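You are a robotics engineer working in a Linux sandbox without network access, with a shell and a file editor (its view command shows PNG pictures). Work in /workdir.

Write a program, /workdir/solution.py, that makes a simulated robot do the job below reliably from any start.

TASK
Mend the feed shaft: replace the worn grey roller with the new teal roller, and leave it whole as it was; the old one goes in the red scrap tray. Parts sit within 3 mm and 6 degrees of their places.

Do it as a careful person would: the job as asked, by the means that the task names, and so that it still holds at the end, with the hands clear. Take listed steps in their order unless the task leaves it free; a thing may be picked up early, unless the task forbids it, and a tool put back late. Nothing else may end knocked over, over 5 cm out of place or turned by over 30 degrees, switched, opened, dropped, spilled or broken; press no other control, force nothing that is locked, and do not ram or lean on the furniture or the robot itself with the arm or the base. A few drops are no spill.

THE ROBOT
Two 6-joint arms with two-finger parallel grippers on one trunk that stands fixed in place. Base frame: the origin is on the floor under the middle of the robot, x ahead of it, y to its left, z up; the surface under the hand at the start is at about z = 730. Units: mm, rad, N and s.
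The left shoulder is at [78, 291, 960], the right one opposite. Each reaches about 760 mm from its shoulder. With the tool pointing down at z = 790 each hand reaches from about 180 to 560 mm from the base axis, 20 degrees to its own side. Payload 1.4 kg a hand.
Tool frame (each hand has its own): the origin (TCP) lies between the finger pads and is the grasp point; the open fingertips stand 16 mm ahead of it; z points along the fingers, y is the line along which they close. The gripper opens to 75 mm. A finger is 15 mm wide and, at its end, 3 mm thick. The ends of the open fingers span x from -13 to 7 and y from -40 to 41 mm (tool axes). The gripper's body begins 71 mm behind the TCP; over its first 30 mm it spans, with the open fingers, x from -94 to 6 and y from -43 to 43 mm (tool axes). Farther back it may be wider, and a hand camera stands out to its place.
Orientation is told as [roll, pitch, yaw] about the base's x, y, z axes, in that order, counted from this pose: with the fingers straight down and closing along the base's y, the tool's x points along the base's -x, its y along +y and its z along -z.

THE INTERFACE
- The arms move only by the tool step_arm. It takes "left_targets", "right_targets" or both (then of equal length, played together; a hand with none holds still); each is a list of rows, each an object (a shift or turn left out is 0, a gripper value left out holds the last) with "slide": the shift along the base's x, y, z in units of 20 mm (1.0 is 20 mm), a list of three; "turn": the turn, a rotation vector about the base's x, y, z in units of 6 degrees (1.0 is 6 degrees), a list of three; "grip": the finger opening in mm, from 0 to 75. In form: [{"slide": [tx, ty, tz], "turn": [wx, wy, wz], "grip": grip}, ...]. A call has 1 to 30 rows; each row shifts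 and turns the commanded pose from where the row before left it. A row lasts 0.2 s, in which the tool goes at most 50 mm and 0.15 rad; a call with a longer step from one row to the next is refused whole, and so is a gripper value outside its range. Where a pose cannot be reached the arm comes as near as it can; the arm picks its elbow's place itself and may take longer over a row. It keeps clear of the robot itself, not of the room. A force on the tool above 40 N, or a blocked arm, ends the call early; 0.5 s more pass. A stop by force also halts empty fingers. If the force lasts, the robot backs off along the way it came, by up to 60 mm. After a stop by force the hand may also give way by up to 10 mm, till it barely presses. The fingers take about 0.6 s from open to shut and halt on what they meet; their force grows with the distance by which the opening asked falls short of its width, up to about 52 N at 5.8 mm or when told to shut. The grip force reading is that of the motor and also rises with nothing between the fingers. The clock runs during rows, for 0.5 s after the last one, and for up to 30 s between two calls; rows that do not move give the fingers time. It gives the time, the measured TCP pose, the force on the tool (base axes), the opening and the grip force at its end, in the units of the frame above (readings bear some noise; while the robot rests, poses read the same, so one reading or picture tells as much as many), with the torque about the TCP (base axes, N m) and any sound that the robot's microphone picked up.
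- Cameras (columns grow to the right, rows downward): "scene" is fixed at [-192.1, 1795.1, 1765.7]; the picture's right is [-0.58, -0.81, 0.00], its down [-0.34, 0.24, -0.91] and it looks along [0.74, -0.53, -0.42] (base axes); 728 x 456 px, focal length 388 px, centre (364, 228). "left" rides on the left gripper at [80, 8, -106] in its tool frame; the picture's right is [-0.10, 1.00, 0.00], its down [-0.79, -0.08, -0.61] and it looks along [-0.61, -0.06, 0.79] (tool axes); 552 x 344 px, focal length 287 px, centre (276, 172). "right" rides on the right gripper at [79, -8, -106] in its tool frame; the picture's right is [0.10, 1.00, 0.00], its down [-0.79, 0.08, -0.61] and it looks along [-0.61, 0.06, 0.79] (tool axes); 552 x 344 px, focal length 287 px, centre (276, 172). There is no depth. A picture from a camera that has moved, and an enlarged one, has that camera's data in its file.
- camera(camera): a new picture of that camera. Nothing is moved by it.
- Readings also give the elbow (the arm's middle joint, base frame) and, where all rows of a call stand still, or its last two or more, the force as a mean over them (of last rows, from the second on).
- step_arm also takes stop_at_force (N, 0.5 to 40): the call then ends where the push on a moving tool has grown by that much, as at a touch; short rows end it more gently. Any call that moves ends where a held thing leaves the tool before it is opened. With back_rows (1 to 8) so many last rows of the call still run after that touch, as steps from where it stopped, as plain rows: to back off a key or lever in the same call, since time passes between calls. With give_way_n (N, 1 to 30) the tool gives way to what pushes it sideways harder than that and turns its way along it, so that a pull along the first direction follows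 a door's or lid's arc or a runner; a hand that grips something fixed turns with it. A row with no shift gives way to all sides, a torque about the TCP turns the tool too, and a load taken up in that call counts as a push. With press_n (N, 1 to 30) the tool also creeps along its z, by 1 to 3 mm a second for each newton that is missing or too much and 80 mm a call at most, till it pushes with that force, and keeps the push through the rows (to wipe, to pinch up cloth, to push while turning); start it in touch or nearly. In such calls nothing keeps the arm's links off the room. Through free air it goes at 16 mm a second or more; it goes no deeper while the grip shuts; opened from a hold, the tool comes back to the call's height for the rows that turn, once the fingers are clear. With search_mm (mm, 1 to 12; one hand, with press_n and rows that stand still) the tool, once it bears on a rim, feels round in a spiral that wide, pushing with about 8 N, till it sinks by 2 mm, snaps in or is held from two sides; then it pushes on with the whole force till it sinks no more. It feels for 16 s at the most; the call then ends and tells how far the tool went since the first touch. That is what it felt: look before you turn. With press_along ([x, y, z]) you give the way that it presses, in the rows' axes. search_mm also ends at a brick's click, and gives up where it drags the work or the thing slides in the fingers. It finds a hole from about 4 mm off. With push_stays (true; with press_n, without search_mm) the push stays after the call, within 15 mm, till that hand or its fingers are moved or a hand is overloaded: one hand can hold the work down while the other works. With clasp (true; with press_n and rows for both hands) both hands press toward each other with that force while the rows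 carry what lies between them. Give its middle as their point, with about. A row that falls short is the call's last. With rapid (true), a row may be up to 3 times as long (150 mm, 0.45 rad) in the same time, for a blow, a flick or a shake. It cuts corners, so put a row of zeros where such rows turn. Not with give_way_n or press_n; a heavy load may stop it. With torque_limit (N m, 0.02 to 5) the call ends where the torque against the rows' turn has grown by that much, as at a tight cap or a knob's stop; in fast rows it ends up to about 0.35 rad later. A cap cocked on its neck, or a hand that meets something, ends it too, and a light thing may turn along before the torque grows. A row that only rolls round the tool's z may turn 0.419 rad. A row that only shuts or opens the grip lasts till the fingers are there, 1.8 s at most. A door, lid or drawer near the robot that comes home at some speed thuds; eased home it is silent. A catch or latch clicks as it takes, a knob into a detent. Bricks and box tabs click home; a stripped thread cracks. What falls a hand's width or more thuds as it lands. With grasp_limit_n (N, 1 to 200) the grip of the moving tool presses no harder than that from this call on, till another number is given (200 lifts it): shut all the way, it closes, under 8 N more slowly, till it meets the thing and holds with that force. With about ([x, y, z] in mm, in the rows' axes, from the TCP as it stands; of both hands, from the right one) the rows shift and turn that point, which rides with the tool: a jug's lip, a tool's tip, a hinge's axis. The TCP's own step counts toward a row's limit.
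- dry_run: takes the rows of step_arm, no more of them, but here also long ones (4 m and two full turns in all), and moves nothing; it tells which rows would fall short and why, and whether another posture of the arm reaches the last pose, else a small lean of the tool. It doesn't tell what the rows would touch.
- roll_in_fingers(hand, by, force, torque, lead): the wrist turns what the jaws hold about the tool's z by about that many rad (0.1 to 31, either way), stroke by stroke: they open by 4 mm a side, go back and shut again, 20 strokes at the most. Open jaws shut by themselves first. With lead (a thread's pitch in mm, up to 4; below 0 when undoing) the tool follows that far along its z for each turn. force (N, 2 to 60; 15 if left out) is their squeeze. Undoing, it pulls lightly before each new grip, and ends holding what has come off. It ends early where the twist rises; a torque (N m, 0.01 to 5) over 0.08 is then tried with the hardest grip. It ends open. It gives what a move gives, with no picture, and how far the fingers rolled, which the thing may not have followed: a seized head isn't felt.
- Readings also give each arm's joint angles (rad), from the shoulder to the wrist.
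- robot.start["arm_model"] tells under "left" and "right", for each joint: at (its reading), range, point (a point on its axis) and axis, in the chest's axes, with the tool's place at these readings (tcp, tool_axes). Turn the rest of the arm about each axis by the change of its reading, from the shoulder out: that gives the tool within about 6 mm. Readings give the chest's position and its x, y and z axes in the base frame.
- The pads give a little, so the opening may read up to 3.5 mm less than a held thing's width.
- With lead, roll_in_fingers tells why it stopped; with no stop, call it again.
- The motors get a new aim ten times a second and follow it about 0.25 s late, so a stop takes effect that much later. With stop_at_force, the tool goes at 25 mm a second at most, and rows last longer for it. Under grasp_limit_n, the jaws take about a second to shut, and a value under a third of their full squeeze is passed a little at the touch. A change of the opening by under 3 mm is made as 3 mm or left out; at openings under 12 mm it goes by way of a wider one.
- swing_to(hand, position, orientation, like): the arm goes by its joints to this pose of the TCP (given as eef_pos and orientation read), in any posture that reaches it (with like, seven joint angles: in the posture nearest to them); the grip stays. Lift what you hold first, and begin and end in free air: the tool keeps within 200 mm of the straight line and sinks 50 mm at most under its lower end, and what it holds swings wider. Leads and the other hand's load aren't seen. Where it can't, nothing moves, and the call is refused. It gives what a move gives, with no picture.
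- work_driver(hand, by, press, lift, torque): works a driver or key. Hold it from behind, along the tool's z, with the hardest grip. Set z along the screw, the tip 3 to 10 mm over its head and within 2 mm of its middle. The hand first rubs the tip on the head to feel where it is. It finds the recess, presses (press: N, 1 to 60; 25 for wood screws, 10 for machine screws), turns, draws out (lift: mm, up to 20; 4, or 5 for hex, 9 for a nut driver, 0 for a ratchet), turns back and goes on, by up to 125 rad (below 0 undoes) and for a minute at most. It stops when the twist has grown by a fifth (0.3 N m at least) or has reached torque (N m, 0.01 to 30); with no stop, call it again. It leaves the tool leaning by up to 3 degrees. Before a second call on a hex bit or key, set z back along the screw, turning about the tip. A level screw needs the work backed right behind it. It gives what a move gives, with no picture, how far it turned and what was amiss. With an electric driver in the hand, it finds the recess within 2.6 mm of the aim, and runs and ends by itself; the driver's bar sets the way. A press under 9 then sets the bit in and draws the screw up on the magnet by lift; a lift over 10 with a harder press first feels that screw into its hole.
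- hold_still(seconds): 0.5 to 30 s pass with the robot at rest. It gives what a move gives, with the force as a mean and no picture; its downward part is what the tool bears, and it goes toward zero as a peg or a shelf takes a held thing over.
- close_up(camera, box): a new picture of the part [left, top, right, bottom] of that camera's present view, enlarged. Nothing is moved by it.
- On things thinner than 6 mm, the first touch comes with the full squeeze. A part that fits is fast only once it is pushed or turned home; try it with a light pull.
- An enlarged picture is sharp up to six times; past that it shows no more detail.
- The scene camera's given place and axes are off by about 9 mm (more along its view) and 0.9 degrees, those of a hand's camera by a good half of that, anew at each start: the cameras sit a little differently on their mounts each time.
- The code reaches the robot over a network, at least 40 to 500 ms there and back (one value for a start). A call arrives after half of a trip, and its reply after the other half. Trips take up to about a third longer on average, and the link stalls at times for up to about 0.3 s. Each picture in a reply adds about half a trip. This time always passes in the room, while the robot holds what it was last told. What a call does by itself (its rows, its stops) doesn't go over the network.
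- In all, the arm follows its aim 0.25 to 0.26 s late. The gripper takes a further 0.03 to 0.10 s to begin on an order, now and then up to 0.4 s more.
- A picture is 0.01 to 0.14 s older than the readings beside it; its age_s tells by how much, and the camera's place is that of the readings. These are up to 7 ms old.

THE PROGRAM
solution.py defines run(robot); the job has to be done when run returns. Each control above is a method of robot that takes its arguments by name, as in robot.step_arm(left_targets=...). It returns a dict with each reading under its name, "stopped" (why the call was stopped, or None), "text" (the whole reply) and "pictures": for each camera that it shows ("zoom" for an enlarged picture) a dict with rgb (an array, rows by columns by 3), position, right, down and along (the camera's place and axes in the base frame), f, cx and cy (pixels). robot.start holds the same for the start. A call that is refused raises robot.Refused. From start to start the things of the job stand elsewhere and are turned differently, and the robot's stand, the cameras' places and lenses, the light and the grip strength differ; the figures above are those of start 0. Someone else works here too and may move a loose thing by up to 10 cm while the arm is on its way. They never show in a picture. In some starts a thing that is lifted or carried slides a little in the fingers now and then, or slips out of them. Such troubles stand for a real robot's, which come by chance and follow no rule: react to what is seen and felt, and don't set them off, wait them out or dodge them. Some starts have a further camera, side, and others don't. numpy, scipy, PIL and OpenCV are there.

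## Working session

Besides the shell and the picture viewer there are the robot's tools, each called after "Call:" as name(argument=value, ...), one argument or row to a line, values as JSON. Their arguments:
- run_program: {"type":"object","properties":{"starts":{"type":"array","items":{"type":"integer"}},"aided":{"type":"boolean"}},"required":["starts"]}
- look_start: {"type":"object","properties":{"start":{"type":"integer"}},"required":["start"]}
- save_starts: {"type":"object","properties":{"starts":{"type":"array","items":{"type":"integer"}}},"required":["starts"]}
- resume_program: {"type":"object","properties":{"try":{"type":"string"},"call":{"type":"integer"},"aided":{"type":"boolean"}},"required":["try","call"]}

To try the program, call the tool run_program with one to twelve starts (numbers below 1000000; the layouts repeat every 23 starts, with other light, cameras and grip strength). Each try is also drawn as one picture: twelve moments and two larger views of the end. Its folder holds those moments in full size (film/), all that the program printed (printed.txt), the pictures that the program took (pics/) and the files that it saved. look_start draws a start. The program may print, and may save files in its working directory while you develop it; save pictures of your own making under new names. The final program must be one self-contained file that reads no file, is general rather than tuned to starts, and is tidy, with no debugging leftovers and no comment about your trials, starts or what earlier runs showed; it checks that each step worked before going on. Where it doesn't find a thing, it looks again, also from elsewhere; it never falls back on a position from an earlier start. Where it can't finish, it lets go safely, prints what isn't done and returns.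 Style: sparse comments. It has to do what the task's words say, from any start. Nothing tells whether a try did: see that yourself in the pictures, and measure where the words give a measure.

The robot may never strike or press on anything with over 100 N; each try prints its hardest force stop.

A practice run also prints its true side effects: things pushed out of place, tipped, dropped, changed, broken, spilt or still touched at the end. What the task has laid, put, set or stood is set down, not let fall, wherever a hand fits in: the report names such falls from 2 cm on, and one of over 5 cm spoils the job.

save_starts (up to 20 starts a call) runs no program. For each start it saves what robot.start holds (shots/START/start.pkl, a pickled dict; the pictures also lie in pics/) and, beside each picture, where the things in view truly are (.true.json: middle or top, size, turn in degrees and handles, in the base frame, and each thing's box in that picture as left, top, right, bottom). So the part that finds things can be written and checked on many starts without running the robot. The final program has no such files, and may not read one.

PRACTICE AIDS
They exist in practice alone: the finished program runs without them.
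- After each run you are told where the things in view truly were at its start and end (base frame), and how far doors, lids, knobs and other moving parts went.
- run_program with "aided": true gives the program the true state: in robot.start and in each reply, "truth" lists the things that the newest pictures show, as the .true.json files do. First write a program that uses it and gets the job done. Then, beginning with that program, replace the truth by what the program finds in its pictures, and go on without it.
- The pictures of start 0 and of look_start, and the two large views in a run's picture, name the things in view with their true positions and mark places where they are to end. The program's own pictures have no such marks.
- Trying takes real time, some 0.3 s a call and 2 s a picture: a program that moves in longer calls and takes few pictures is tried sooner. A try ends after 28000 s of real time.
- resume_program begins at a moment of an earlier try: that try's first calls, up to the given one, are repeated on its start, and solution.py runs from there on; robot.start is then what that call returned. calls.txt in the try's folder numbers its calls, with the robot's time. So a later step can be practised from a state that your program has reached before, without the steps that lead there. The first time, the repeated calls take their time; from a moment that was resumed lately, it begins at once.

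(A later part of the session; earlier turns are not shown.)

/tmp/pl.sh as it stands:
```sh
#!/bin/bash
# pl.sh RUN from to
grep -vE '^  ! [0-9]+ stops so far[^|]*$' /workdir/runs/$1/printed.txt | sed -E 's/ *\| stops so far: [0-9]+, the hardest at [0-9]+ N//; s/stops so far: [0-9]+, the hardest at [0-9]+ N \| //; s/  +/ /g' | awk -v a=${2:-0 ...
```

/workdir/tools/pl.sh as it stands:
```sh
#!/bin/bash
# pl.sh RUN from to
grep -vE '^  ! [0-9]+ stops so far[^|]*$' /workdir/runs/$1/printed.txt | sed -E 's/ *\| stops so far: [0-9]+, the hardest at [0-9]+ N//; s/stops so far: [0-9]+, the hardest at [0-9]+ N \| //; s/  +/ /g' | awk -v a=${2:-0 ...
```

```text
[310] push_cap L <[411.7 -49.5 865.5] tilt [ 15.3 -24. ] z-0.87 yaw -57> 24
  ! 316 heard: snap 
[321]    sight_stand   q [0.78] F [ 3. -4. -1.] gap 35.6
[321]    seated True  q [0.75]
[321] check
[327]    find_stand  <[415.3 -56.5 731.2] tilt [0.2 0.5] yaw -147> [297.34 103.76 734.  ] 5 q [0.9  0.89]
[329]    find_tray  [297.5  105.14 734.  ] q [] F [ 2. -0.  1.] gap 35.6
[342] undone [] setbacks 0
[342] cpu 32 MB 305

start 49: the program ran to its end; ended at 780 s after 445 calls; force stops 0; side effects: none; picture: runs/044_start49/film.png
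truly, at the start (base frame, mm): feed shaft stand middle [466.0, -89.0, 792.0], turned -143.0 degrees; new teal roller middle [435.0, -288.0, 754.0], turned -26.0 degrees; shaft spacer middle [466.0, -89.0, 798.0], turned -143.0 degrees; feed roller middle [466.0, -89.0, 819.0], turned -143.0 degrees; drive gear middle [466.0, -89.0, 839.0], turned -143.0 degrees; retaining cap middle [466.0, -89.0, 854.0], turned -143.0 degrees; worn grey roller middle [468.0, -92.0, 775.0], turned -143.0 degrees; scrap top [541.0, 163.0, 734.0], turned -92.0 degrees; roller board middle [465.0, -308.0, 734.0], turned -84.0 degrees; red scrap tray middle [541.0, 163.0, 746.0], turned -92.0 degrees
truly, at the end (base frame, mm): feed shaft stand middle [466.0, -88.0, 792.0], turned -142.0 degrees; bronze bush middle [466.0, -88.0, 755.0], turned -142.0 degrees; new teal roller middle [468.0, -91.0, 775.0], turned -142.0 degrees; shaft spacer middle [466.0, -89.0, 798.0], turned -132.0 degrees; feed roller middle [466.0, -88.0, 819.0], turned -122.0 degrees; drive gear middle [466.0, -88.0, 839.0], turned -119.0 degrees; retaining cap middle [466.0, -88.0, 854.0], turned -142.0 degrees; worn grey roller middle [537.0, 168.0, 749.0], turned -105.0 degrees; scrap top [541.0, 163.0, 734.0], turned -92.0 degrees; roller board middle [465.0, -308.0, 734.0], turned -84.0 degrees; red scrap tray middle [541.0, 163.0, 746.0], turned -92.0 degrees
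q [] F [ 3. -0.  0.] gap 15.8
[382]    see_load  <[ 5.9 -1.  17.3] tilt [-28.1   4.9] z-0.87 yaw 170> q [0.84 0.86] F [ 1. -0. -2.] gap 15.8
[382] put_on L
[386]    sight_stand   q [0.78] F [2. 1. 1.] gap 74.4
[386]    watch True  q [0.78] F [2. 1. 1.] gap 74.4
[388]    see_load  <[ 5.9 -0.9 17.2] tilt [-28.1   4.9] z-0.87 yaw 170> q [1. 1.] F [-2.  4.  0.] gap 15.8
[391]    gauge  <[ -1.1  -0.3 131.6] tilt [ 0.  -0.1] yaw 0> q [0.74 0.78 0.89] F [0. 1. 1.] gap 15.8
[395]    gauge  <[  0.3   0.4 127.2] tilt [-0.3  0.3] yaw 0> q [0.77 0.78 0.86] F [ 2. -1.  2.] gap 15.8
[396]    feel_down  <[  0.6  -0.1 117.9] tilt [-0.2  0.4] yaw 0> q [] F [-0. -1.  2.] gap 15.8
  ! 397 the left tool went since the first touch: [0.1, 0.0, 0.1] 
[397]    feel_down  <[  0.4  -1.3 116.7] tilt [0.4 1. ] yaw -0> q [] F [-6.  5.  4.] gap 15.8
[398]    see_load  <[-5.2  1.8 12.8] tilt [-28.1   4.9] z-0.87 yaw 170> q [0.58 0.59] F [-6.  5.  4.] gap 15.8
[400]    gauge  <[  3.9  -1.6 117.6] tilt [0.4 1. ] yaw -0> q [0.83 0.8  0.48] F [-6.  5.  4.] gap 15.8
[400]    threaded False  q [0.83 0.8  0.48] F [-6.  5.  4.] gap 15.8
[402]    see_load  <[ 5.9 -1.1 17.2] tilt [-28.1   4.9] z-0.87 yaw 170> q [1. 1.] F [-5.  5. -0.] gap 15.8
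[405]    gauge  <[  0.7   2.7 125. ] tilt [-0.3 -0.4] yaw 0> q [0.75 0.81 0.9 ] F [ 5. -4.  1.] gap 15.8
[409]    gauge  <[  0.6   1.6 128.2] tilt [-0.2 -0.4] yaw 0> q [0.77 0.77 0.9 ] F [-1. -0.  1.] gap 15.8
[413]    gauge  <[  0.2   0.9 128.1] tilt [-0.  -0.2] yaw 0> q [0.75 0.78 0.93] F [0. 0. 1.] gap 15.8
[414]    feel_down  <[  0.4   0.3 118.2] tilt [ 0.  -0.1] yaw 0> q [] F [-5.  3.  2.] gap 15.8
  ! 415 the left tool went since the first touch: [0.1, 0.0, 0.0] 
[415]    feel_down  <[ -0.3   0.7 117. ] tilt [ 0.5 -0. ] yaw 0> q [] F [-6.  5.  6.] gap 15.8
[416]    see_load  <[-4.8  1.8 12.9] tilt [-28.1   4.9] z-0.87 yaw 170> q [0.59 0.65] F [-6.  5.  6.] gap 15.8
[418]    gauge  <[  0.5  -0.7 116.8] tilt [ 0.5 -0. ] yaw 0> q [0.81 0.77 0.59] F [-6.  5.  6.] gap 15.8
[418]    threaded True  q [0.81 0.77 0.59] F [-6.  5.  6.] gap 15.8
[418] push_cap L <[455.2 -85.  866. ] tilt [ 13.4 -25.2] z-0.87 yaw -61> 24
  ! 419 heard: snap 
[424]    sight_stand   q [0.76] F [ 4. -4.  0.] gap 35.8
[424]    seated True  q [0.76]
[424] check
[430]    find_stand  <[458.4 -90.  730.6] tilt [-0.2  0.5] yaw 127> [533.64 161.2  734.  ] 5 q [0.92 0.94]
[432]    find_tray  [533.92 162.84 734.  ] q [] F [ 2. -0.  1.] gap 35.8
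[445] undone [] setbacks 1
[445] cpu 58 MB 333

start 50: the program ran to its end; ended at 625 s after 361 calls; force stops 0; side effects: none; picture: runs/044_start50/film.png
truly, at the start (base frame, mm): feed shaft stand middle [465.0, 207.0, 792.0], turned -98.0 degrees; new teal roller middle [440.0, -126.0, 754.0], turned -48.0 degrees; shaft spacer middle [465.0, 207.0, 798.0], turned -98.0 degrees; feed roller middle [465.0, 207.0, 819.0], turned -98.0 degrees; drive gear middle [465.0, 207.0, 839.0], turned -98.0 degrees; retaining cap middle [465.0, 207.0, 854.0], turned -98.0 degrees; worn grey roller middle [468.0, 207.0, 775.0], turned -98.0 degrees; scrap top [491.0, 363.0, 734.0], turned -97.0 degrees; roller board middle [459.0, -33.0, 734.0], turned -91.0 degrees; red scrap tray middle [491.0, 363.0, 746.0], turned -97.0 degrees
truly, at the end (base frame, mm): feed shaft stand middle [464.0, 209.0, 792.0], turned -95.0 degrees; bronze bush middle [464.0, 210.0, 755.0], turned -96.0 degrees; new teal roller middle [468.0, 209.0, 775.0], turned -96.0 degrees; shaft spacer middle [464.0, 210.0, 798.0], turned -96.0 degrees; feed roller middle [464.0, 209.0, 819.0], turned -101.0 degrees; drive gear middle [464.0, 210.0, 839.0], turned -94.0 degrees; retaining cap middle [464.0, 209.0, 854.0], turned -94.0 degrees; worn grey roller middle [493.0, 365.0, 749.0], turned -70.0 degrees; scrap top [492.0, 363.0, 734.0], turned -97.0 degrees; red scrap tray middle [492.0, 363.0, 746.0], turned -97.0 degrees; roller board middle [459.0, -33.0, 734.0], turned -91.0 degrees
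1.  0. -3.] gap 31.6
[281] put_on L
[285]    sight_stand   q [0.83] F [-1. -1.  2.] gap 74.8
[285]    watch True  q [0.83] F [-1. -1.  2.] gap 74.8
[287]    see_load  <[ 6.9 -2.5 20. ] tilt [-27.9   7.4] z-0.86 yaw 165> q [0.76 0.76] F [ 1. -0.  1.] gap 31.6
[290]    gauge  <[  1.8   1.9 130.9] tilt [-0.1 -0. ] yaw 0> q [0.92 0.82 0.76] F [-2.  0.  2.] gap 31.6
[294]    gauge  <[ -1.    1.4 128.2] tilt [-0.1  0.1] yaw 0> q [0.92 0.88 0.68] F [1. 1. 2.] gap 31.6
[298]    gauge  <[ -0.5  -0.8 128. ] tilt [0.2 0.2] yaw 0> q [0.9  0.86 0.89] F [ 1. -1.  1.] gap 31.6
[299]    feel_down  <[ -0.5   0.3 103.8] tilt [-0.1  0. ] yaw -0> q [] F [-0.  0.  1.] gap 31.6
[299]    threaded True  q [] F [-0.  0.  1.] gap 31.6
[302]    sight_stand   q [0.75] F [ 4. -0. -1.] gap 51.8
[302]    seated True  q [0.82]
[302] pick L cap G(yaw -200 pitch 30)
[306]    sight True <[426.6 125.5 732.4] tilt [-0.  0.] yaw 165> q [0.86] F [-0. -0.  2.] gap 36.8
[310]    close_on   q [] F [ 0. -0.  2.] gap 15.4
[312]    see_load  <[ 5.6 -2.3 19.6] tilt [-27.1  10. ] z-0.86 yaw 160> q [0.99 0.99] F [ 1.  0. -2.] gap 15.4
[312] put_on L
[316]    sight_stand   q [0.83] F [1. 0. 2.] gap 74.8
[316]    watch True  q [0.83] F [1. 0. 2.] gap 74.8
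[318]    see_load  <[ 5.5 -2.3 19.5] tilt [-27.1  10. ] z-0.86 yaw 160> q [0.97 0.97] F [0. 0. 1.] gap 15.4
[321]    gauge  <[  1.    1.7 129.6] tilt [-0.4 -0.3] yaw -0> q [0.88 0.81 0.94] F [0. 2. 2.] gap 15.4
[325]    gauge  <[ -0.3   1.3 127.8] tilt [-0.1 -0.3] yaw 0> q [0.9  0.79 0.9 ] F [0. 1. 1.] gap 15.4
[326]    feel_down  <[ -0.4   0.8 122.5] tilt [ 0.  -0.2] yaw 0> q [] F [-2.  1.  6.] gap 15.4
  ! 327 the left tool went since the first touch: [0.0, 0.4, -4.2] 
[327]    feel_down  <[ -0.2   1.2 118. ] tilt [0.1 0.3] yaw -1> q [] F [-3.  1.  9.] gap 15.4
[328]    see_load  <[ 5.9 -2.2 19.9] tilt [-27.1  10. ] z-0.86 yaw 160> q [0.83 0.83] F [-3.  1.  9.] gap 15.4
[330]    gauge  <[ -0.3   0.2 117.5] tilt [0.1 0.3] yaw -1> q [0.95 0.84 0.71] F [-3.  1.  9.] gap 15.4
[330]    threaded True  q [0.95 0.84 0.71] F [-3.  1.  9.] gap 15.4
[330] push_cap L <[460.4 214.4 867.9] tilt [ 26.2 -12.2] z-0.86 yaw -25> 24
  ! 335 heard: snap 
[340]    sight_stand   q [0.8] F [ 3. -1. -0.] gap 35.5
[340]    seated True  q [0.59]
[340] check
[346]    find_stand  <[465.4 212.6 730.9] tilt [0.1 0.3] yaw 175> [493.12 369.57 734.  ] 5 q [0.92 0.91]
[348]    find_tray  [493.41 370.81 734.  ] q [] F [-4.  0. -2.] gap 35.5
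[361] undone [] setbacks 0
[361] cpu 32 MB 308

start 51: the program ran to its end; ended at 556 s after 351 calls; force stops 0; side effects: none; picture: runs/044_start51/film.png
truly, at the start (base frame, mm): feed shaft stand middle [464.0, 80.0, 792.0], turned -99.0 degrees; new teal roller middle [591.0, -199.0, 752.0], turned 153.0 degrees; feed roller middle [464.0, 80.0, 819.0], turned -99.0 degrees; drive gear middle [464.0, 80.0, 839.0], turned -99.0 degrees; retaining cap middle [464.0, 80.0, 854.0], turned -99.0 degrees; worn grey roller middle [467.0, 79.0, 775.0], turned -99.0 degrees; scrap top [513.0, 288.0, 734.0], turned -78.0 degrees; red scrap tray middle [513.0, 288.0, 746.0], turned -78.0 degrees; roller board middle [490.0, -129.0, 734.0], turned -80.0 degrees
truly, at the end (base frame, mm): feed shaft stand middle [464.0, 80.0, 792.0], turned -99.0 degrees; bronze bush middle [464.0, 80.0, 755.0], turned -101.0 degrees; new teal roller middle [468.0, 80.0, 775.0], turned -99.0 degrees; shaft spacer middle [464.0, 80.0, 798.0], turned -99.0 degrees; feed roller middle [464.0, 80.0, 819.0], turned -99.0 degrees; drive gear middle [464.0, 80.0, 839.0], turned -91.0 degrees; retaining cap middle [464.0, 80.0, 854.0], turned -103.0 degrees; worn grey roller middle [514.0, 289.0, 749.0], turned -70.0 degrees; scrap top [514.0, 288.0, 734.0], turned -78.0 degrees; red scrap tray middle [514.0, 288.0, 746.0], turned -78.0 degrees; roller board middle [491.0, -128.0, 734.0], turned -80.0 degrees
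  2.] gap 31.7
[274]    see_load  <[ 7.8 -2.3 20.1] tilt [-27.7   7.5] z-0.87 yaw 165> q [0.79 0.79] F [ 2. -1. -2.] gap 31.7
[274] put_on L
[278]    sight_stand   q [0.83] F [ 0. -0.  2.] gap 74.5
[278]    watch True  q [0.83] F [ 0. -0.  2.] gap 74.5
[280]    see_load  <[ 7.3 -1.9 19.4] tilt [-27.7   7.5] z-0.87 yaw 165> q [0.8 0.8] F [-4.  2. -0.] gap 31.7
[283]    gauge  <[  2.   -1.  130.9] tilt [ 0.1 -0.1] yaw 0> q [0.95 0.81 0.65] F [-1.  1.  2.] gap 31.7
[287]    gauge  <[  0.6   0.2 127.6] tilt [ 0.1 -0.1] yaw 0> q [0.91 0.81 0.59] F [-2.  1.  2.] gap 31.7
[288]    feel_down  <[ -0.3   0.4 101.1] tilt [ 0.4 -0.1] yaw 0> q [] F [-1.  1. 11.] gap 31.7
[288]    threaded True  q [] F [-1.  1. 11.] gap 31.7
[291]    sight_stand   q [0.79] F [ 3. -0.  0.] gap 51.7
[291]    seated True  q [0.75]
[291] pick L cap G(yaw -210 pitch 30)
[295]    sight True <[445.6 166.7 731.9] tilt [-0. -0.] yaw -160> q [0.7] F [-0. -1.  2.] gap 36.7
[299]    close_on   q [] F [-1.  0.  1.] gap 15.5
[301]    see_load  <[ 5.7 -2.9 20.4] tilt [-24.9  14.3] z-0.87 yaw 150> q [1. 1.] F [-1.  0. -1.] gap 15.5
[301] put_on L
[305]    sight_stand   q [0.77] F [0. 0. 2.] gap 74.5
[305]    watch True  q [0.77] F [0. 0. 2.] gap 74.5
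[307]    see_load  <[ 5.9 -3.4 20.4] tilt [-24.9  14.3] z-0.87 yaw 150> q [1. 1.] F [-0.  0.  1.] gap 15.5
[310]    gauge  <[ -1.1   2.5 130.3] tilt [0.1 0.6] yaw -0> q [0.86 0.74 0.97] F [0. 0. 1.] gap 15.5
[314]    gauge  <[ -0.5  -0.3 129.5] tilt [-0.1  0.2] yaw 0> q [0.92 0.78 0.91] F [-0. -0.  2.] gap 15.5
[315]    feel_down  <[ -0.4   0.4 121.7] tilt [-0.1  0. ] yaw -0> q [] F [-3.  1.  9.] gap 15.5
  ! 316 the left tool went since the first touch: [-0.2, 0.2, -4.0] 
[316]    feel_down  <[  0.2   1.7 117.5] tilt [-0.5 -0.5] yaw 1> q [] F [-6.  2.  5.] gap 15.5
[317]    see_load  <[ 6.1 -3.2 20.1] tilt [-24.9  14.3] z-0.87 yaw 150> q [0.88 0.89] F [-6.  2.  5.] gap 15.5
[319]    gauge  <[ -0.1   0.1 117.1] tilt [-0.5 -0.5] yaw 1> q [0.88 0.77 0.62] F [-6.  2.  5.] gap 15.5
[319]    threaded True  q [0.88 0.77 0.62] F [-6.  2.  5.] gap 15.5
[319] push_cap L <[452.9  73.6 869.6] tilt [ 21.8 -18.8] z-0.86 yaw -40> 24
  ! 325 heard: snap 
[330]    sight_stand   q [0.83] F [ 3. -1.  1.] gap 35.6
[330]    seated True  q [0.78]
[330] check
[336]    find_stand  <[458.5  70.  732.1] tilt [0.  0.3] yaw 169> [514.14 276.62 734.  ] 5 q [0.94 0.92]
[338]    find_tray  [514.1  275.47 734.  ] q [] F [3. 0. 1.] gap 35.6
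[351] undone [] setbacks 0
[351] cpu 39 MB 308
```

```bash
cd /workdir; cp -r src /tmp/src_044
cat src/c_sight.py
```

```text
HUES = {"red": (3, 12, 0.6), "yellow": (39, 14, 0.56), "teal": (168, 25, 0.35), "blue": (227, 18, 0.34)}


def white_of(rgb):
    """The camera's colour cast, taken from the palest quarter of a picture."""
    pale = rgb[rgb.min(-1) >= np.percentile(rgb.min(-1), 75)] + 1.0
    return np.median(pale / pale.mean(1, keepdims=True), 0).clip(0.9, 1.1)


class View:
    """A picture with the place of its camera and the grippers that may hide things in it."""

    def __init__(self, picture, camera, blocks=()):
        self.rgb = picture["rgb"]
        self.size = np.array(self.rgb.shape[1::-1])
        self.focal = picture["f"]
        self.centre = np.array([picture["cx"], picture["cy"]]) - 0.5
        self.camera, self.blocks = camera, blocks
        self.smooth = cv2.GaussianBlur(np.float32(self.rgb), (0, 0), 0.8)

    def project(self, points):
        local = (points - self.camera.p) @ self.camera.R
        return self.centre + self.focal * local[..., :2] / np.maximum(local[..., 2:], 1)

    def ray(self, pixels):
        flat = (np.asarray(pixels, float) - self.centre) / self.focal
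        return unit(np.concatenate([flat, np.ones_like(flat[..., :1])], -1) @ self.camera.R.T)

    def at_height(self, pixels, height):
        ray = self.ray(pixels)
        return self.camera.p + ray * (height - self.camera.p[2]) / np.minimum(ray[..., 2:], -1e-3)

    def grain(self, point):
        """Millimetres to a pixel at a point."""
        return (point - self.camera.p) @ self.camera.axis / self.focal

    def shows(self, points, margin=0.4):
        pixels = self.project(points)
        seen = ((pixels > 3) & (pixels < self.size - 4)).all(-1)
        for planes in self.blocks:
            near = planes[:, :3] @ self.camera.p + planes[:, 3] - margin
            far = points[seen] @ planes[:, :3].T + (planes[:, 3] - margin)
            if ((near > 0) & (far > 0)).any(-1).all():
                continue
            cross = near / (near - far + 1e-9)
            enter, leave = np.where(far < near, cross, 0).max(-1), np.where(far > near, cross, 1).min(-1)
            seen[seen] = np.maximum(enter, 0) >= np.minimum(leave, 1)
        return seen

    def sample(self, image, pixels):
        rows = pixels.reshape(len(pixels), -1, 2).astype(np.float32)
        values = cv2.remap(image, rows, None, cv2.INTER_LINEAR, borderMode=cv2.BORDER_REPLICATE)
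        return values.reshape(pixels.shape[:-1] + image.shape[2:])

    @cached_property
    def light(self):
        return 255 * (self.smooth / 255) ** 1.8

    @cached_property
    def slopes(self):
        """Edge strength from 0 to 255 across each of eight directions."""
        image = cv2.GaussianBlur(16 * np.sqrt(np.float32(self.rgb) + 5), (0, 0), 1.5)
        dx, dy = cv2.Sobel(image, -1, 1, 0) / 8, cv2.Sobel(image, -1, 0, 1) / 8
        across = np.array([np.sqrt(cv2.transform((dx * np.cos(way) + dy * np.sin(way)) ** 2, np.ones((1, 3))))
                           for way in np.float32(np.arange(8) * np.pi / 8)])
        strength = np.maximum(across - np.roll(across, 4, 0), 0)
        return np.pad(np.uint8(255 * strength / (strength + 5)), ((0, 0), (1, 1), (1, 1)))

    @cached_property
    def texture(self):
        return self.slopes.max(0)[1:-1, 1:-1]

    @cached_property
    def colours(self):
        hue, strength, value = cv2.split(cv2.cvtColor(self.smooth, cv2.COLOR_RGB2HSV))
        lit = (value > 18) | (value > 6) & (strength > 0.7)
        masks = {name: lit & (np.abs((hue - middle + 180) % 360 - 180) < width) & (strength > least)
                 for name, (middle, width, least) in HUES.items()}
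        bright = np.percentile(value, 85)
        masks.update(black=value < 12 + 0.2 * bright, grey=strength < 0.43,
                     dark=(value < 25 + 0.5 * bright) & ((strength < 0.3) | (np.abs(hue - 225) < 50)))
        return {name: np.uint8(mask) for name, mask in masks.items()}

    @cached_property
    def oddness(self):
        """How much each pixel stands out from the surface round it, from 0 to 1."""
        around = cv2.medianBlur(np.ascontiguousarray(self.rgb, np.uint8), 71)
        contrast = np.tanh(2 * norm(np.log((self.smooth + 12) / (around + 12.0))))
        return np.float32(0.4 * contrast + 0.6 * self.texture / 255)

    def shifted(self, shift):
        view = copy(self)
        view.camera = self.camera + shift
        view.blocks = [np.c_[planes[:, :3], planes[:, 3] - planes[:, :3] @ shift] for planes in self.blocks]
        return view

    def without(self, corners):
        """The same view, not to be trusted where a convex thing hides it."""
        view = copy(self)
        view.blocks = [*self.blocks, ConvexHull(corners).equations]
        return view

    def normals(self, points, tangents):
        return unit(self.project(points + 0.1 * tangents) - self.project(points))[:, ::-1] * [-1, 1]

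    def edges(self, points, tangents, reach):
        """Where the picture's edges lie next to predicted ones: pixels, normals and how clear they are."""
        pixels, normals = self.project(points), self.normals(points, tangents)
        steps = np.arange(-reach - 1, reach + 1.01, 0.5)
        line = pixels[:, None] + steps[:, None] * normals[:, None]
        beside = 2 * normals[:, None, ::-1] * [-1, 1]
        light = sum(self.sample(self.light, line + k * beside) for k in (-1, 0, 1)) / 3
        slope, steps = norm(light[:, 2:] - light[:, :-2]), steps[1:-1]
        best = np.argmax(slope * np.exp(-0.8 * (steps / reach) ** 2), 1).clip(1, len(steps) - 2)
        before, peak, after = (slope[np.arange(len(best)), best + k] for k in (-1, 0, 1))
        offset = steps[best] + 0.5 * np.clip((before - after) / np.minimum(before - 2 * peak + after, -1e-6) / 2, -1, 1)
        level = light[np.arange(len(best)), best + 1].mean(-1)
        return pixels + offset[:, None] * normals, normals, peak ** 2 / (peak ** 2 + 2 + 0.5 * level)


def seen_edges(view, shape, pose, step):
    eye = pose.inv(view.camera.p)
    points, tangents = shape(eye, step) if callable(shape) else outline(shape, eye, step)
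    seen = view.shows(pose(points))
    return points[seen], tangents[seen], seen.sum() / max(len(seen), 1)


def match(view, shape, pose, shifts=np.zeros((1, 3))):
    """How well the outline lies on the picture's edges for each shift of the pose."""
    points, tangents, _ = seen_edges(view, shape, pose, 5 * view.grain(pose.p))
    if len(points) < 6:
        return np.zeros(len(shifts))
    points = pose(points)
    normals = view.normals(points, tangents @ pose.R.T)
    way = np.round(np.arctan2(normals[:, 1], normals[:, 0]) * 8 / np.pi).astype(int) % 8
    local, scores = np.float32(view.camera.inv(points).T[:, None]), []
    (column, row), rows = (view.centre + 1).tolist(), int(view.size[1]) + 2
    for some in np.array_split(np.float32(shifts @ view.camera.R), 1 + len(shifts) // 400):
        x, y, z = local + some.T[..., None]
        scale = float(view.focal) / np.maximum(z, 1)
        y = np.clip(y * scale + row, 0, rows - 1) + np.float32(way * rows)
        scores.append(cv2.remap(view.slopes.reshape(8 * rows, -1), x * scale + column, y, cv2.INTER_NEAREST).mean(1))
    return np.concatenate(scores) / 255


def grid(*spans):
    """All combinations of values from -reach to reach, for each (reach, step)."""
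    axes = [np.arange(-int(reach / step), int(reach / step) + 1) * step for reach, step in spans]
    return np.stack(np.meshgrid(*axes, indexing="ij"), -1).reshape(-1, len(axes))


def hunt(view, shape, pose, reach, lean=0.0, middle=0.0):
    """The best match within reach of the pose, leaning by up to lean about a point at height middle."""
    pivot = pose(UP * middle)
    sight = swing(view.camera.axis, unit(pivot - view.camera.p)) @ view.camera.R
    step = 2 * view.grain(pivot)
    shifts = grid((reach, step), (reach, step), (min(reach, 14), 0.035 * norm(pivot - view.camera.p))) @ sight.T
    best = (-1, pose)
    for turn in grid((lean, 0.06), (0, 1), (lean, 0.03)) @ sight.T:
        leaning = Pose(pivot, spin(turn) @ pose.R) * Pose(-UP * middle)
        scores = match(view, shape, leaning, shifts)
        if scores.max() > best[0]:
            best = scores.max(), leaning + shifts[scores.argmax()]
    return best[1]


class Fit(namedtuple("Fit", "pose quality share count")):
    """A pose, the share of its outline that lies on edges, the share in view, and the outline's length in points."""

    @property
    def evidence(self):
        return self.count * (self.quality - 0.25)


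def fit(views, shape, pose, spread, reaches=(6, 4, 3, 2.5), prior=None, hinge=np.zeros(3)):
    """Refines a pose on the edges.

    spread is its doubt about the prior as (level, height, lean, turn); about the hinge it may swing freely.
    """
    prior = pose if prior is None else prior
    doubts = np.vstack([np.diag(np.array(spread, float)[[0, 0, 1, 2, 2, 3]]), np.r_[0, 0, 0, 0.15 * hinge]])
    doubts = doubts @ np.kron(np.eye(2), prior.R)
    stiffness = np.linalg.inv(doubts.T @ doubts)
    for reach in reaches:
        marks, shares = [], []
        for view in views:
            points, tangents, share = seen_edges(view, shape, pose, 3 * view.grain(pose.p))
            shares.append(share)
            if len(points):
                marks.append((view, points, *view.edges(pose(points), tangents @ pose.R.T, reach)))
        if not marks:
            return Fit(pose, 0.0, 0.0, 0)
        clear = np.concatenate([mark[4] for mark in marks])
        for _ in range(3):
            misses, slopes = [], []
            for view, points, pixels, normals, _ in marks:
                local = (view.camera.inv * pose)(points)
                pull = np.c_[normals, -(normals * local[:, :2]).sum(1) / local[:, 2]] * view.focal / local[:, 2:]
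                pull = pull @ view.camera.R.T @ pose.R
                misses.append(((view.project(pose(points)) - pixels) * normals).sum(1))
                slopes.append(np.c_[pull, np.cross(points, pull)])
            miss, slope = np.concatenate(misses), np.vstack(slopes)
            weighted = slope.T * clear / (1 + (3.5 * miss / reach) ** 2) ** 2
            away = prior.inv * pose
            pose = pose.nudged(-np.linalg.solve(weighted @ slope + stiffness,
                                                weighted @ miss + stiffness @ np.r_[away.p, spin_of(away.R)]))
    return Fit(pose, np.mean((np.abs(miss) < 1) & (clear > 0.3)), max(shares), len(miss))


def colour_share(view, solids, pose, shifts=np.zeros((1, 3))):
    """How much of the solids, above all the first, shows their colours, for each shift of the pose."""
    shares = []
    for colour, points in patches(solids, pose.inv(view.camera.p)):
        points = pose(points)
        points = points[view.shows(points)] if len(shifts) == 1 else points
        if len(points):
            shares.append(view.sample(view.colours[colour], view.project(points + shifts[:, None])).mean(1))
    return np.minimum(np.mean(shares, 0), shares[0] + 0.2) if shares else np.zeros(len(shifts))


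def track(view, solids, pose, reach, spread, lean=0.0):
    """The pose of a thing that is expected within reach of a pose, or None if it isn't there."""
    middle = max(solid.high for solid in solids) / 2
    found = fit([view], solids, hunt(view, solids, pose, reach, lean, middle), spread, prior=pose)
    there = found.quality > 0.4 and found.share > 0.3 and colour_share(view, solids, found.pose)[0] > 0.55
    return found.pose if there else None


def search(views, solids, centre, reach, count=4):
    """The likeliest places within reach (x, y) of centre for a thing that stands at centre's height."""
    found = []
    for view, offset in product(views, grid((reach[0] + 30, 60), (reach[1] + 30, 60), (0, 1))):
        pose = Pose(centre + offset)
        if view.grain(pose.p) < 0.1:
            continue
        step = max(1.5, 1.3 * view.grain(pose.p))
        shifts = grid((31, step), (31, step), (0, 1))
        shifts = shifts[view.shows(pose.p + shifts + UP * solids[0].high / 2)]
        shares = colour_share(view, solids, pose, shifts) if len(shifts) > 1 else np.zeros(1)
        if shares.max() > 0.4:
            scores = shares * (0.15 + match(view, solids, pose, shifts))
            found.append((scores.max(), pose.p + shifts[scores.argmax()]))
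    places = []
    for _, place in sorted(found, key=lambda item: -item[0]):
        if all(norm(place - other) > 30 for other in places):
            places.append(place)
    return places[:count]


def likely_places(views, part, cells, weights, count=5):
    """The cells of a level grid, 3 mm apart, where the views agree that something like the part lies."""
    maps = []
    for view in views:
        seen = view.shows(cells, margin=7)
        coloured = cv2.erode(view.colours[part.colour], np.ones((5, 5) if part.colour == "grey" else (1, 1)))
        signs = seen * view.sample(view.oddness * coloured, view.project(cells))
        maps.append(np.ma.array(cv2.GaussianBlur(signs, (0, 0), part.body.radius / 6), mask=~seen))
    maps = np.ma.array(maps)
    scores = (np.ma.median(maps, 0) * np.minimum(maps.count(0) / 3, 1)).filled(0) * weights
    places = []
    while len(places) < count and scores.max() > 0.02:
        places.append(cells.reshape(-1, 3)[scores.argmax()])
        scores[norm(cells - places[-1]) < 32] = 0
    return places


def blob(view, colour, point):
    """The pixels of the patch of a colour that best combines size and nearness to a point."""
    mask = cv2.morphologyEx(view.colours[colour], cv2.MORPH_OPEN, np.ones((3, 3), np.uint8))
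    count, labels, stats, centres = cv2.connectedComponentsWithStats(mask)
    if count < 2:
        return None
    away = norm(centres[1:] - view.project(point)) * view.grain(point)
    return np.argwhere(labels == 1 + np.argmax(stats[1:, cv2.CC_STAT_AREA] / (1 + (away / 30) ** 2)))[:, ::-1]


def poses_by_silhouette(views, part, centre, count=8):
    """Poses, upright or not, whose silhouettes agree best with the part's coloured patches."""
    corners = corners_of([part.body]) - part.middle
    leans = [spin(UP * 0)] + [spin(heading(way) * lean) for lean in rad(np.arange(10, 91, 10))
                              for way in rad(np.arange(0, 360, 15))]
    turns = [spin(UP * yaw) for yaw in rad(np.arange(0, 360, 15 if part.flatted else 360))]
    axes = np.array([lean @ turn for lean in leans for turn in turns])
    ways = np.array([heading(angle)[:2] for angle in rad(np.arange(0, 360, 15))])
    for _ in range(2):
        misses, slopes = [], []
        for view in views:
            pixels = blob(view, part.colour, centre)
            if pixels is None:
                return []
            drawn = view.project(corners @ axes.transpose(0, 2, 1) + centre)
            misses.append(((pixels @ ways.T).max(0) - (drawn @ ways.T).max(1)) * view.grain(centre))
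            slopes.append(ways @ (view.project(centre + np.eye(3)) - view.project(centre)).T * view.grain(centre))
        miss, slope = np.hstack(misses), np.vstack(slopes)
        centres = centre + miss @ np.linalg.pinv(slope).T
        order = np.argsort(np.abs(miss - (centres - centre) @ slope.T).mean(1))
        centre = centres[order[0]]
    chosen = []
    for index in order[:400]:
        if all(np.trace(axes[index].T @ axes[other]) < 2.85 for other in chosen):
            chosen.append(index)
    return [Pose(centres[index], axes[index]) * Pose(-part.middle) for index in chosen[:count]]


def agree(views, part, poses, lean):
    """Fits one pose to several views, each of which has placed the part a little differently."""
    middles = np.array([fit([view], part.solids, pose, (6, 3, 0.02, 0.1)).pose(part.middle)
                        for view, pose in zip(views, poses)])
    rays = unit(middles - [view.camera.p for view in views])
    across = np.eye(3) - rays[:, :, None] * rays[:, None]
    middle = np.linalg.solve(across.sum(0) + 0.01 * np.eye(3),
                             np.einsum("nij,nj->i", across, middles) + 0.01 * middles.mean(0))
    misses = np.einsum("nij,nj->ni", across, middle - middles)
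    views = [view.shifted(miss) for view, miss in zip(views, misses)]
    found = fit(views, part.solids, Pose(middle, poses[0].R) * Pose(-part.middle), (3, 3, lean, 0.15))
    shares = [colour_share(view, part.solids, found.pose)[0] for view in views]
    return found if norm(misses).max() < 5 and np.mean(shares) > 0.45 else None


def cross_check(eye, side_view, part, pose):
    """Corrects how far a part is from the eye that saw it by the bearing that a second camera has on it."""
    ray = unit(pose(part.middle) - eye)
    shifts = grid((12, 0.5), (4, 0.5)) @ [ray, UP]
    best = pose + shifts[np.argmax(match(side_view, part.solids, pose, shifts) - (norm(shifts) / 40) ** 2)]
    seen = fit([side_view], part.solids, best, (0.5, 0.5, 0.001, 0.001), (3, 2.5)).pose.p
    across = np.cross(seen - side_view.camera.p, UP)
    pose += ray * ((seen - pose.p) @ across) / (ray @ across)
    return pose + UP * (seen - pose.p) / 2


def recognise(views, part, point):
    """The pose of a part that lies near a point in any way, or None."""
    guesses = []
    for axes in part.rests():
        poses = [hunt(view, part.solids, Pose(point, axes) * Pose(-part.middle), 20) for view in views]
        guesses.append((sum(match(view, part.solids, pose)[0] for view, pose in zip(views, poses)), poses))
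    fits = [(agree(views, part, poses, 0.003), 0.25) for _, poses in sorted(guesses, key=lambda g: -g[0])[:8]]
    if part.colour != "grey":
        for pose in poses_by_silhouette(views, part, point):
            found = agree(views, part, [hunt(view, part.solids, pose, 3) for view in views], 0.15)
            fits.append((found, 0.33 if found and 0.19 < abs(found.pose.axis[2]) < 0.98 else 0.45))
    fits = [(found.count * (found.quality - doubt), found.pose)
            for found, doubt in fits if found and found.quality > 0.42]
    return max(fits, key=lambda item: item[0])[1] if fits else None


def best_turn(views, solids, poses):
    """The turn about its axis that best fits a keyed thing, given its pose in each view."""
    return max(rad(np.arange(0, 360, 5)),
               key=lambda turn: sum(match(view, solids, pose.turned(turn))[0] for view, pose in zip(views, poses)))


def key_turn(view, pose):
    """How far the gear is turned from a pose, going by the straight side of its dark bore."""
    cells = (grid((6, 0.1), (6, 0.1), (0, 1)) + (GEAR.length - 0.5) * UP).reshape(121, 121, 3)
    shade = view.sample(view.smooth, view.project(pose(cells))).mean(-1)
    labels = cv2.connectedComponents(np.uint8(shade <= np.percentile(shade, [15, 70]) @ [0.6, 0.4]))[1]
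    bore = cells[labels == labels[60, 60]]

    def flatness(turn):
        extents = (bore - bore.mean(0)) @ heading(turn)
        return np.exp(4 * extents - 5 * extents.max()).sum()

    return max(rad(np.arange(360)), key=flatness)


def tooth_phase(view, pose):
    """How far the gear is turned from a pose, within half a tooth."""
    angles = np.arange(20 * TEETH) * np.pi / (10 * TEETH)
    ring = np.array([16 * heading(angle) + GEAR.body.high * UP for angle in angles])
    seen = view.shows(pose(ring)) & in_sight(ring, pose.inv(view.camera.p), GEAR.body, GEAR.solids)
    shade = np.log(view.sample(view.smooth, view.project(pose(ring))).mean(-1) + 10)
    contrast = (np.roll(shade, 10) - shade) * (seen & np.roll(seen, 10))
    wave = np.mean(contrast * np.exp(1j * TEETH * (angles - FIRST_GAP)))
    return np.angle(wave) / TEETH if abs(wave) > 0.05 else 0.0


def inside(mask):
    """How many cells deep each cell lies in a mask; negative outside it."""
    depths = [cv2.distanceTransform(np.uint8(side), cv2.DIST_L2, 5) for side in (np.pad(mask, 1), ~np.pad(mask, 1))]
    return (depths[0] - depths[1])[1:-1, 1:-1]


class TableMap:
    """Where there is bare table, and where the wooden board lies."""
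    REACH, STEP = (360, 520), 4
    WOOD = (0.16, -0.27)  # its red and blue against green, relative to the table's

    def __init__(self, views, stand):
        self.centre = stand.p
        cells = self.cells()
        apart = norm(cells - stand.p)
        looks, bare, wood = np.zeros([3, *apart.shape])
        for view in views:
            steep = unit(cells - view.camera.p)[..., 2] < -0.3
            seen = view.shows(cells, margin=4) & (apart > 62) & steep
            pixels = view.project(cells)
            logs = np.log(view.sample(view.smooth, pixels) + 12)
            tint = logs[..., ::2] - logs[..., 1:2]
            sample = tint[seen & (apart < 220) & (norm(tint) < 0.2)]
            if len(sample) > 200:
                tint -= np.median(sample, 0)
                looks += seen
                bare += seen & (norm(tint) < 0.15) & (view.sample(view.texture, pixels) < 140)
                wood += seen & (norm(tint - self.WOOD) < 0.1)
        labels = cv2.connectedComponents(np.uint8((bare > 0.6 * looks) | (apart <= 70)), connectivity=4)[1]
        self.room = self.STEP * inside(labels == labels[self.index(stand.p)])
        self.board = self.STEP * inside(self.board_in(wood > 0.5 * looks))
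        self.foreign, self.inland = self.sort_out()

    def cells(self):
        cells = grid(*[(reach, self.STEP) for reach in self.REACH], (0, 1)) + self.centre
        return cells.reshape(2 * self.REACH[0] // self.STEP + 1, -1, 3)

    def board_in(self, mask):
        """The mask's biggest patch with its gaps filled, if it is about as big as the board."""
        mask = cv2.morphologyEx(np.uint8(mask), cv2.MORPH_OPEN, np.ones((4, 4), np.uint8))
        contours, filled = cv2.findContours(mask, cv2.RETR_EXTERNAL, cv2.CHAIN_APPROX_SIMPLE)[0], 0 * mask
        for patch in sorted(contours, key=cv2.contourArea)[-1:]:
            if 10000 < cv2.contourArea(cv2.convexHull(patch)) * self.STEP ** 2 < 42000:
                cv2.fillConvexPoly(filled, cv2.convexHull(patch), 1)
        return filled > 0

    def index(self, points):
        index = np.clip((points - self.centre)[..., :2] + self.REACH, 0, 2 * np.array(self.REACH)) / self.STEP
        return tuple(np.moveaxis(np.round(index).astype(int), -1, 0))

    def at(self, points):
        """How far points lie inside the bare table and inside the board."""
        index = self.index(points)
        return self.room[index], self.board[index]

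    def sort_out(self):
        """Which cells hold something other than table or board, and how far each is from the table's near edge."""
        cells = self.cells()
        beyond = np.max([self.at(cells * share) for share in np.linspace(0.4, 0.97, 20)], (0, 1)) > 8
        neither = (self.room < 4) & (self.board < -24)
        return neither & beyond, self.STEP * inside(~neither | beyond)
```

```bash
cd /workdir; for s in 31 49; do echo == $s; grep -nE "gear|survey|Setback" runs/044_start$s/printed.txt | cut -c1-150; done; cat /tmp/ld.py
```

```text
== 31
1:[36]    survey  <[471.6  23.8 730. ] tilt [0. 0.] yaw 131> [543.12 194.   734.  ] 5 q [0.87 0.87 0.84]
16:[74] take_off gear
111:[273] pick L gear G(yaw -165 pitch 30)
== 49
1:[36]    survey  <[458. -91. 730.] tilt [0. 0.] yaw 125> [528.44 163.42 734.  ] 5 q [0.75 0.89 0.88]
16:[76] take_off gear
61:Setback: the new teal roller slipped out of the right hand
138:[340] pick L gear G(yaw -195 pitch 30)
import sys,pickle,numpy as np,cv2
sys.path.insert(0,'/workdir'); import rp
G=rp.namespace(); globals().update({k:v for k,v in G.items() if not k.startswith('__')})
fit=G['_fit']
_c={}
def load(run):
    if run not in _c:
        if len(_c)>1: _c.clear()
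        st=pickle.load(open('/workdir/runs/'+run+'/states.pkl','rb')); _c[run]=(pickle.load(open('/workdir/runs/'+run+'/rec.pkl','rb')),st[0],st[1])
    return _c[run]
def views_at(run,call,k=0):
    log,states,fits=load(run); n,vs,shape,pose,q,share=[f for f in fits if f[0]==call][k]
    return [View(rp.picture(G,log,c),wet(cam),list(b)) for c,cam,b in vs],wet(shape),wet(pose)
def job_at(run,n):
    log,states,fits=load(run); n=max(k for k in states if k<=n)
    class R: start=Spy.thaw(None,log[0][2]); Refused=KeyError; mark=staticmethod(lambda:None)
    c=Job(R)
    for o,d in zip((c,c.left,c.right),states[n]): o.__dict__.update({k:v for k,v in wet(d,c).items() if k!='squeeze'})
    return c
def view_of(run,call):
    log=load(run)[0]; c=job_at(run,call); h=getattr(c,log[call][1]['camera'])
    return h.view(h.framed(rp.picture(G,log,call)))
import re
RUNS=['042_start%d'%s for s in (4,6,7,8,11,14,15,16,17,19,32,41)]
def events(run,name):
    return [(int(m.group(1)),l.strip()) for l in open('/workdir/runs/'+run+'/printed.txt') if (m:=re.match(r'\[(\d+)\] +'+name+r'\b',l))]
def replayer(run,n):
    """job in its state after call n, whose picture calls return the following recorded pictures"""
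    log=load(run)[0]; c=job_at(run,n); pos=[n]
    def nxt(**k):
        pos[0]+=1
        while log[pos[0]][0]=='step_arm': pos[0]+=1
        return {'pictures':{list(log[pos[0]][2]['pictures'])[0]:rp.picture(G,log,pos[0])}}
    class R: camera=close_up=staticmethod(nxt); mark=staticmethod(lambda:None)
    for h in c.hands:
        h.robot=R; h.note([r for nm,k,r in log[:n+1] if nm=='step_arm'][-1])
    R.job=c; G['FITS'].clear(); G['QUIET'][0]=True
    return c
def label(im,t,x=1):
    m=int(im.shape[1]*(1-x)/2); im=im[:,m:im.shape[1]-m].copy(); cv2.putText(im,t,(3,14),0,.5,(0,255,255)); return im
def last_fit(k=-1):
    n,vs,shape,r=G['FITS'][k]; return vs,shape,r
```

```bash
cd /workdir; /tmp/pl.sh 044_start31 36 112; /tmp/pl.sh 044_start31 273 292
```

```text
[36] survey <[471.6 23.8 730. ] tilt [0. 0.] yaw 131> [543.12 194. 734. ] 5 q [0.87 0.87 0.84]
[36] find teal
[40] inspect True <[ 415.9 -283.3 737.1] tilt [0.1 0.3] yaw -24> q [0.33 0.25 0.29]
[40] take_off cap
[44] sight_stand q [0.88 0.74] F [ 0. -0. 1.] gap 37.0
[52] hold_stand <[447.2 5. 759.3] tilt [36.9 29. ] z-0.57 yaw -52> q [] F [-3. -2. 15.] gap 0.0
[53] sight_stand q [0.81 0.75] F [-1. 1. 1.] gap 37.0
[56] close_on q [] F [-1. 2. -0.] gap 15.8
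 ! 61 heard: pop 
[62] pull_cap q [] F [ 1. 0. -1.] gap 16.0
[67] set_down L <[416.7 94.1 730. ] tilt [-0. 0.] yaw 130>
[69] see_load <[ 3.7 0.9 17.6] tilt [-28.7 -4.9] z-0.86 yaw -170> q [0.9 0.89] F [ 0. -1. 2.] gap 16.0
 ! 71 stopped in row 9 ( []
[71] touch_down 0.4 q [] F [-1. -0. -0.] gap 16.0
[74] sight True <[418.7 94.4 731.1] tilt [-0. 0.] yaw 130> q [0.91] F [ 1. -0. -2.] gap 36.0
[74] take_off gear
[77] sight_stand q [0.84 0.77] F [-0. 0. 2.] gap 54.0
[84] close_on q [] F [-3. 1. -0.] gap 32.0
[87] set_down L <[417.2 -59.3 730. ] tilt [-0. 0.] yaw 130>
[89] see_load <[ 7.1 1.6 17.9] tilt [-27.6 -7.4] z-0.87 yaw -165> q [0.7 0.7] F [-0. 0. 1.] gap 32.0
 ! 91 stopped in row 8 ( []
[91] touch_down 2.0 q [] F [-1. -0. 2.] gap 32.0
[94] sight True <[416. -59.3 733.7] tilt [0. 0.] yaw 130> q [0.74] F [-0. -0. -2.] gap 52.0
[94] take_off feed
[97] sight_stand q [0.79] F [-0. 0. 2.] gap 44.0
[104] close_on q [] F [ 2. -1. 1.] gap 23.0
[107] set_down L <[374.1 -18.7 730. ] tilt [ 0. -0.] yaw 134>
[109] see_load <[ 6.7 -0.2 23.3] tilt [-28.9 -0.1] z-0.86 yaw -180> q [0.78 0.76] F [0. 0. 0.] gap 23.0
 ! 111 stopped in row 8 ( []
[111] touch_down 1.6 q [] F [-0. 0. 1.] gap 23.0
[273] sight_stand q [0.71] F [ 3. -2. -1.] gap 42.5
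[273] seated True q [0.83]
[273] pick L gear G(yaw -165 pitch 30)
[277] sight True <[417. -57.8 732.4] tilt [0. 0.] yaw 130> q [0.73] F [-1. -1. 2.] gap 53.5
[285] close_on q [] F [ 2. -2. 2.] gap 32.0
[287] see_load <[ 6.1 1.5 17.8] tilt [-28. -7.6] z-0.86 yaw -165> q [0.78 0.78] F [ 1. -0. -1.] gap 32.0
[287] put_on L
[291] sight_stand q [0.82] F [-0. 0. 1.] gap 75.0
[291] watch True q [0.82] F [-0. 0. 1.] gap 75.0
```

```bash
cd /workdir; for s in 31 37 38 39 40 42 46 47 48 49 50 51; do echo -n "$s: "; grep -E "survey" runs/044_start$s/printed.txt | sed -E 's/.*yaw (-?[0-9]+).*/survey \1/' | tr '\n' ' '; awk '/take_off gear/{f=1} /take_off feed/{f=0} f&&/inspect|set_down/' runs/044_start$s/printed.txt | sed -E 's/ +/ /g; s/\[[-0-9. ]+\] tilt \[[-0-9. ]+\]//; s/ q .*//' | tr '\n' ' ';  awk '/pick L gear/{f=1} /put_on/{f=0} f&&/sight|pick/' runs/044_start$s/printed.txt | sed -E 's/ +/ /g; s/\[[-0-9. ]+\] tilt \[[-0-9. ]+\]//; s/ q .*//' | tr '\n' ' '; echo; done
```

```text
31: survey 131 [87] set_down L < yaw 130> [273] pick L gear G(yaw -165 pitch 30) [277] sight True < yaw 130> 
37: survey 177 [87] set_down L < yaw 173> [257] pick L gear G(yaw -195 pitch 30) [261] sight True < yaw 174> 
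38: survey -145 [79] set_down L < yaw -148> [244] pick L gear G(yaw -225 pitch 30) [248] sight True < yaw -149> 
39: survey -172 [85] set_down L < yaw -173> [255] pick L gear G(yaw -225 pitch 30) [259] sight True < yaw -173> 
40: survey 163 [87] set_down L < yaw 146> [253] pick L gear G(yaw -195 pitch 30) [257] sight True < yaw 146> 
42: survey 115 [87] set_down L < yaw 127> [254] pick L gear G(yaw -165 pitch 30) [258] sight True < yaw 126> 
46: survey 141 [79] set_down L < yaw 140> [228] pick L gear G(yaw -165 pitch 30) [232] sight False None [311] pick L gear G(yaw -195 pitch 30) [314] sight True < yaw 127> 
47: survey -170 [90] set_down L < yaw -175> [312] pick L gear G(yaw -255 pitch 30) [316] sight True < yaw -174> 
48: survey -141 [86] set_down L < yaw -119> [255] pick L gear G(yaw 75 pitch 30) [259] sight True < yaw -119> 
49: survey 125 [87] set_down L < yaw 149> [340] pick L gear G(yaw -195 pitch 30) [344] sight True < yaw 149> 
50: survey 171 [87] set_down L < yaw 173> [271] pick L gear G(yaw -195 pitch 30) [275] sight True < yaw 173> 
51: survey 168 [91] set_down L < yaw 167> [264] pick L gear G(yaw -195 pitch 30) [268] sight True < yaw 166> 
```

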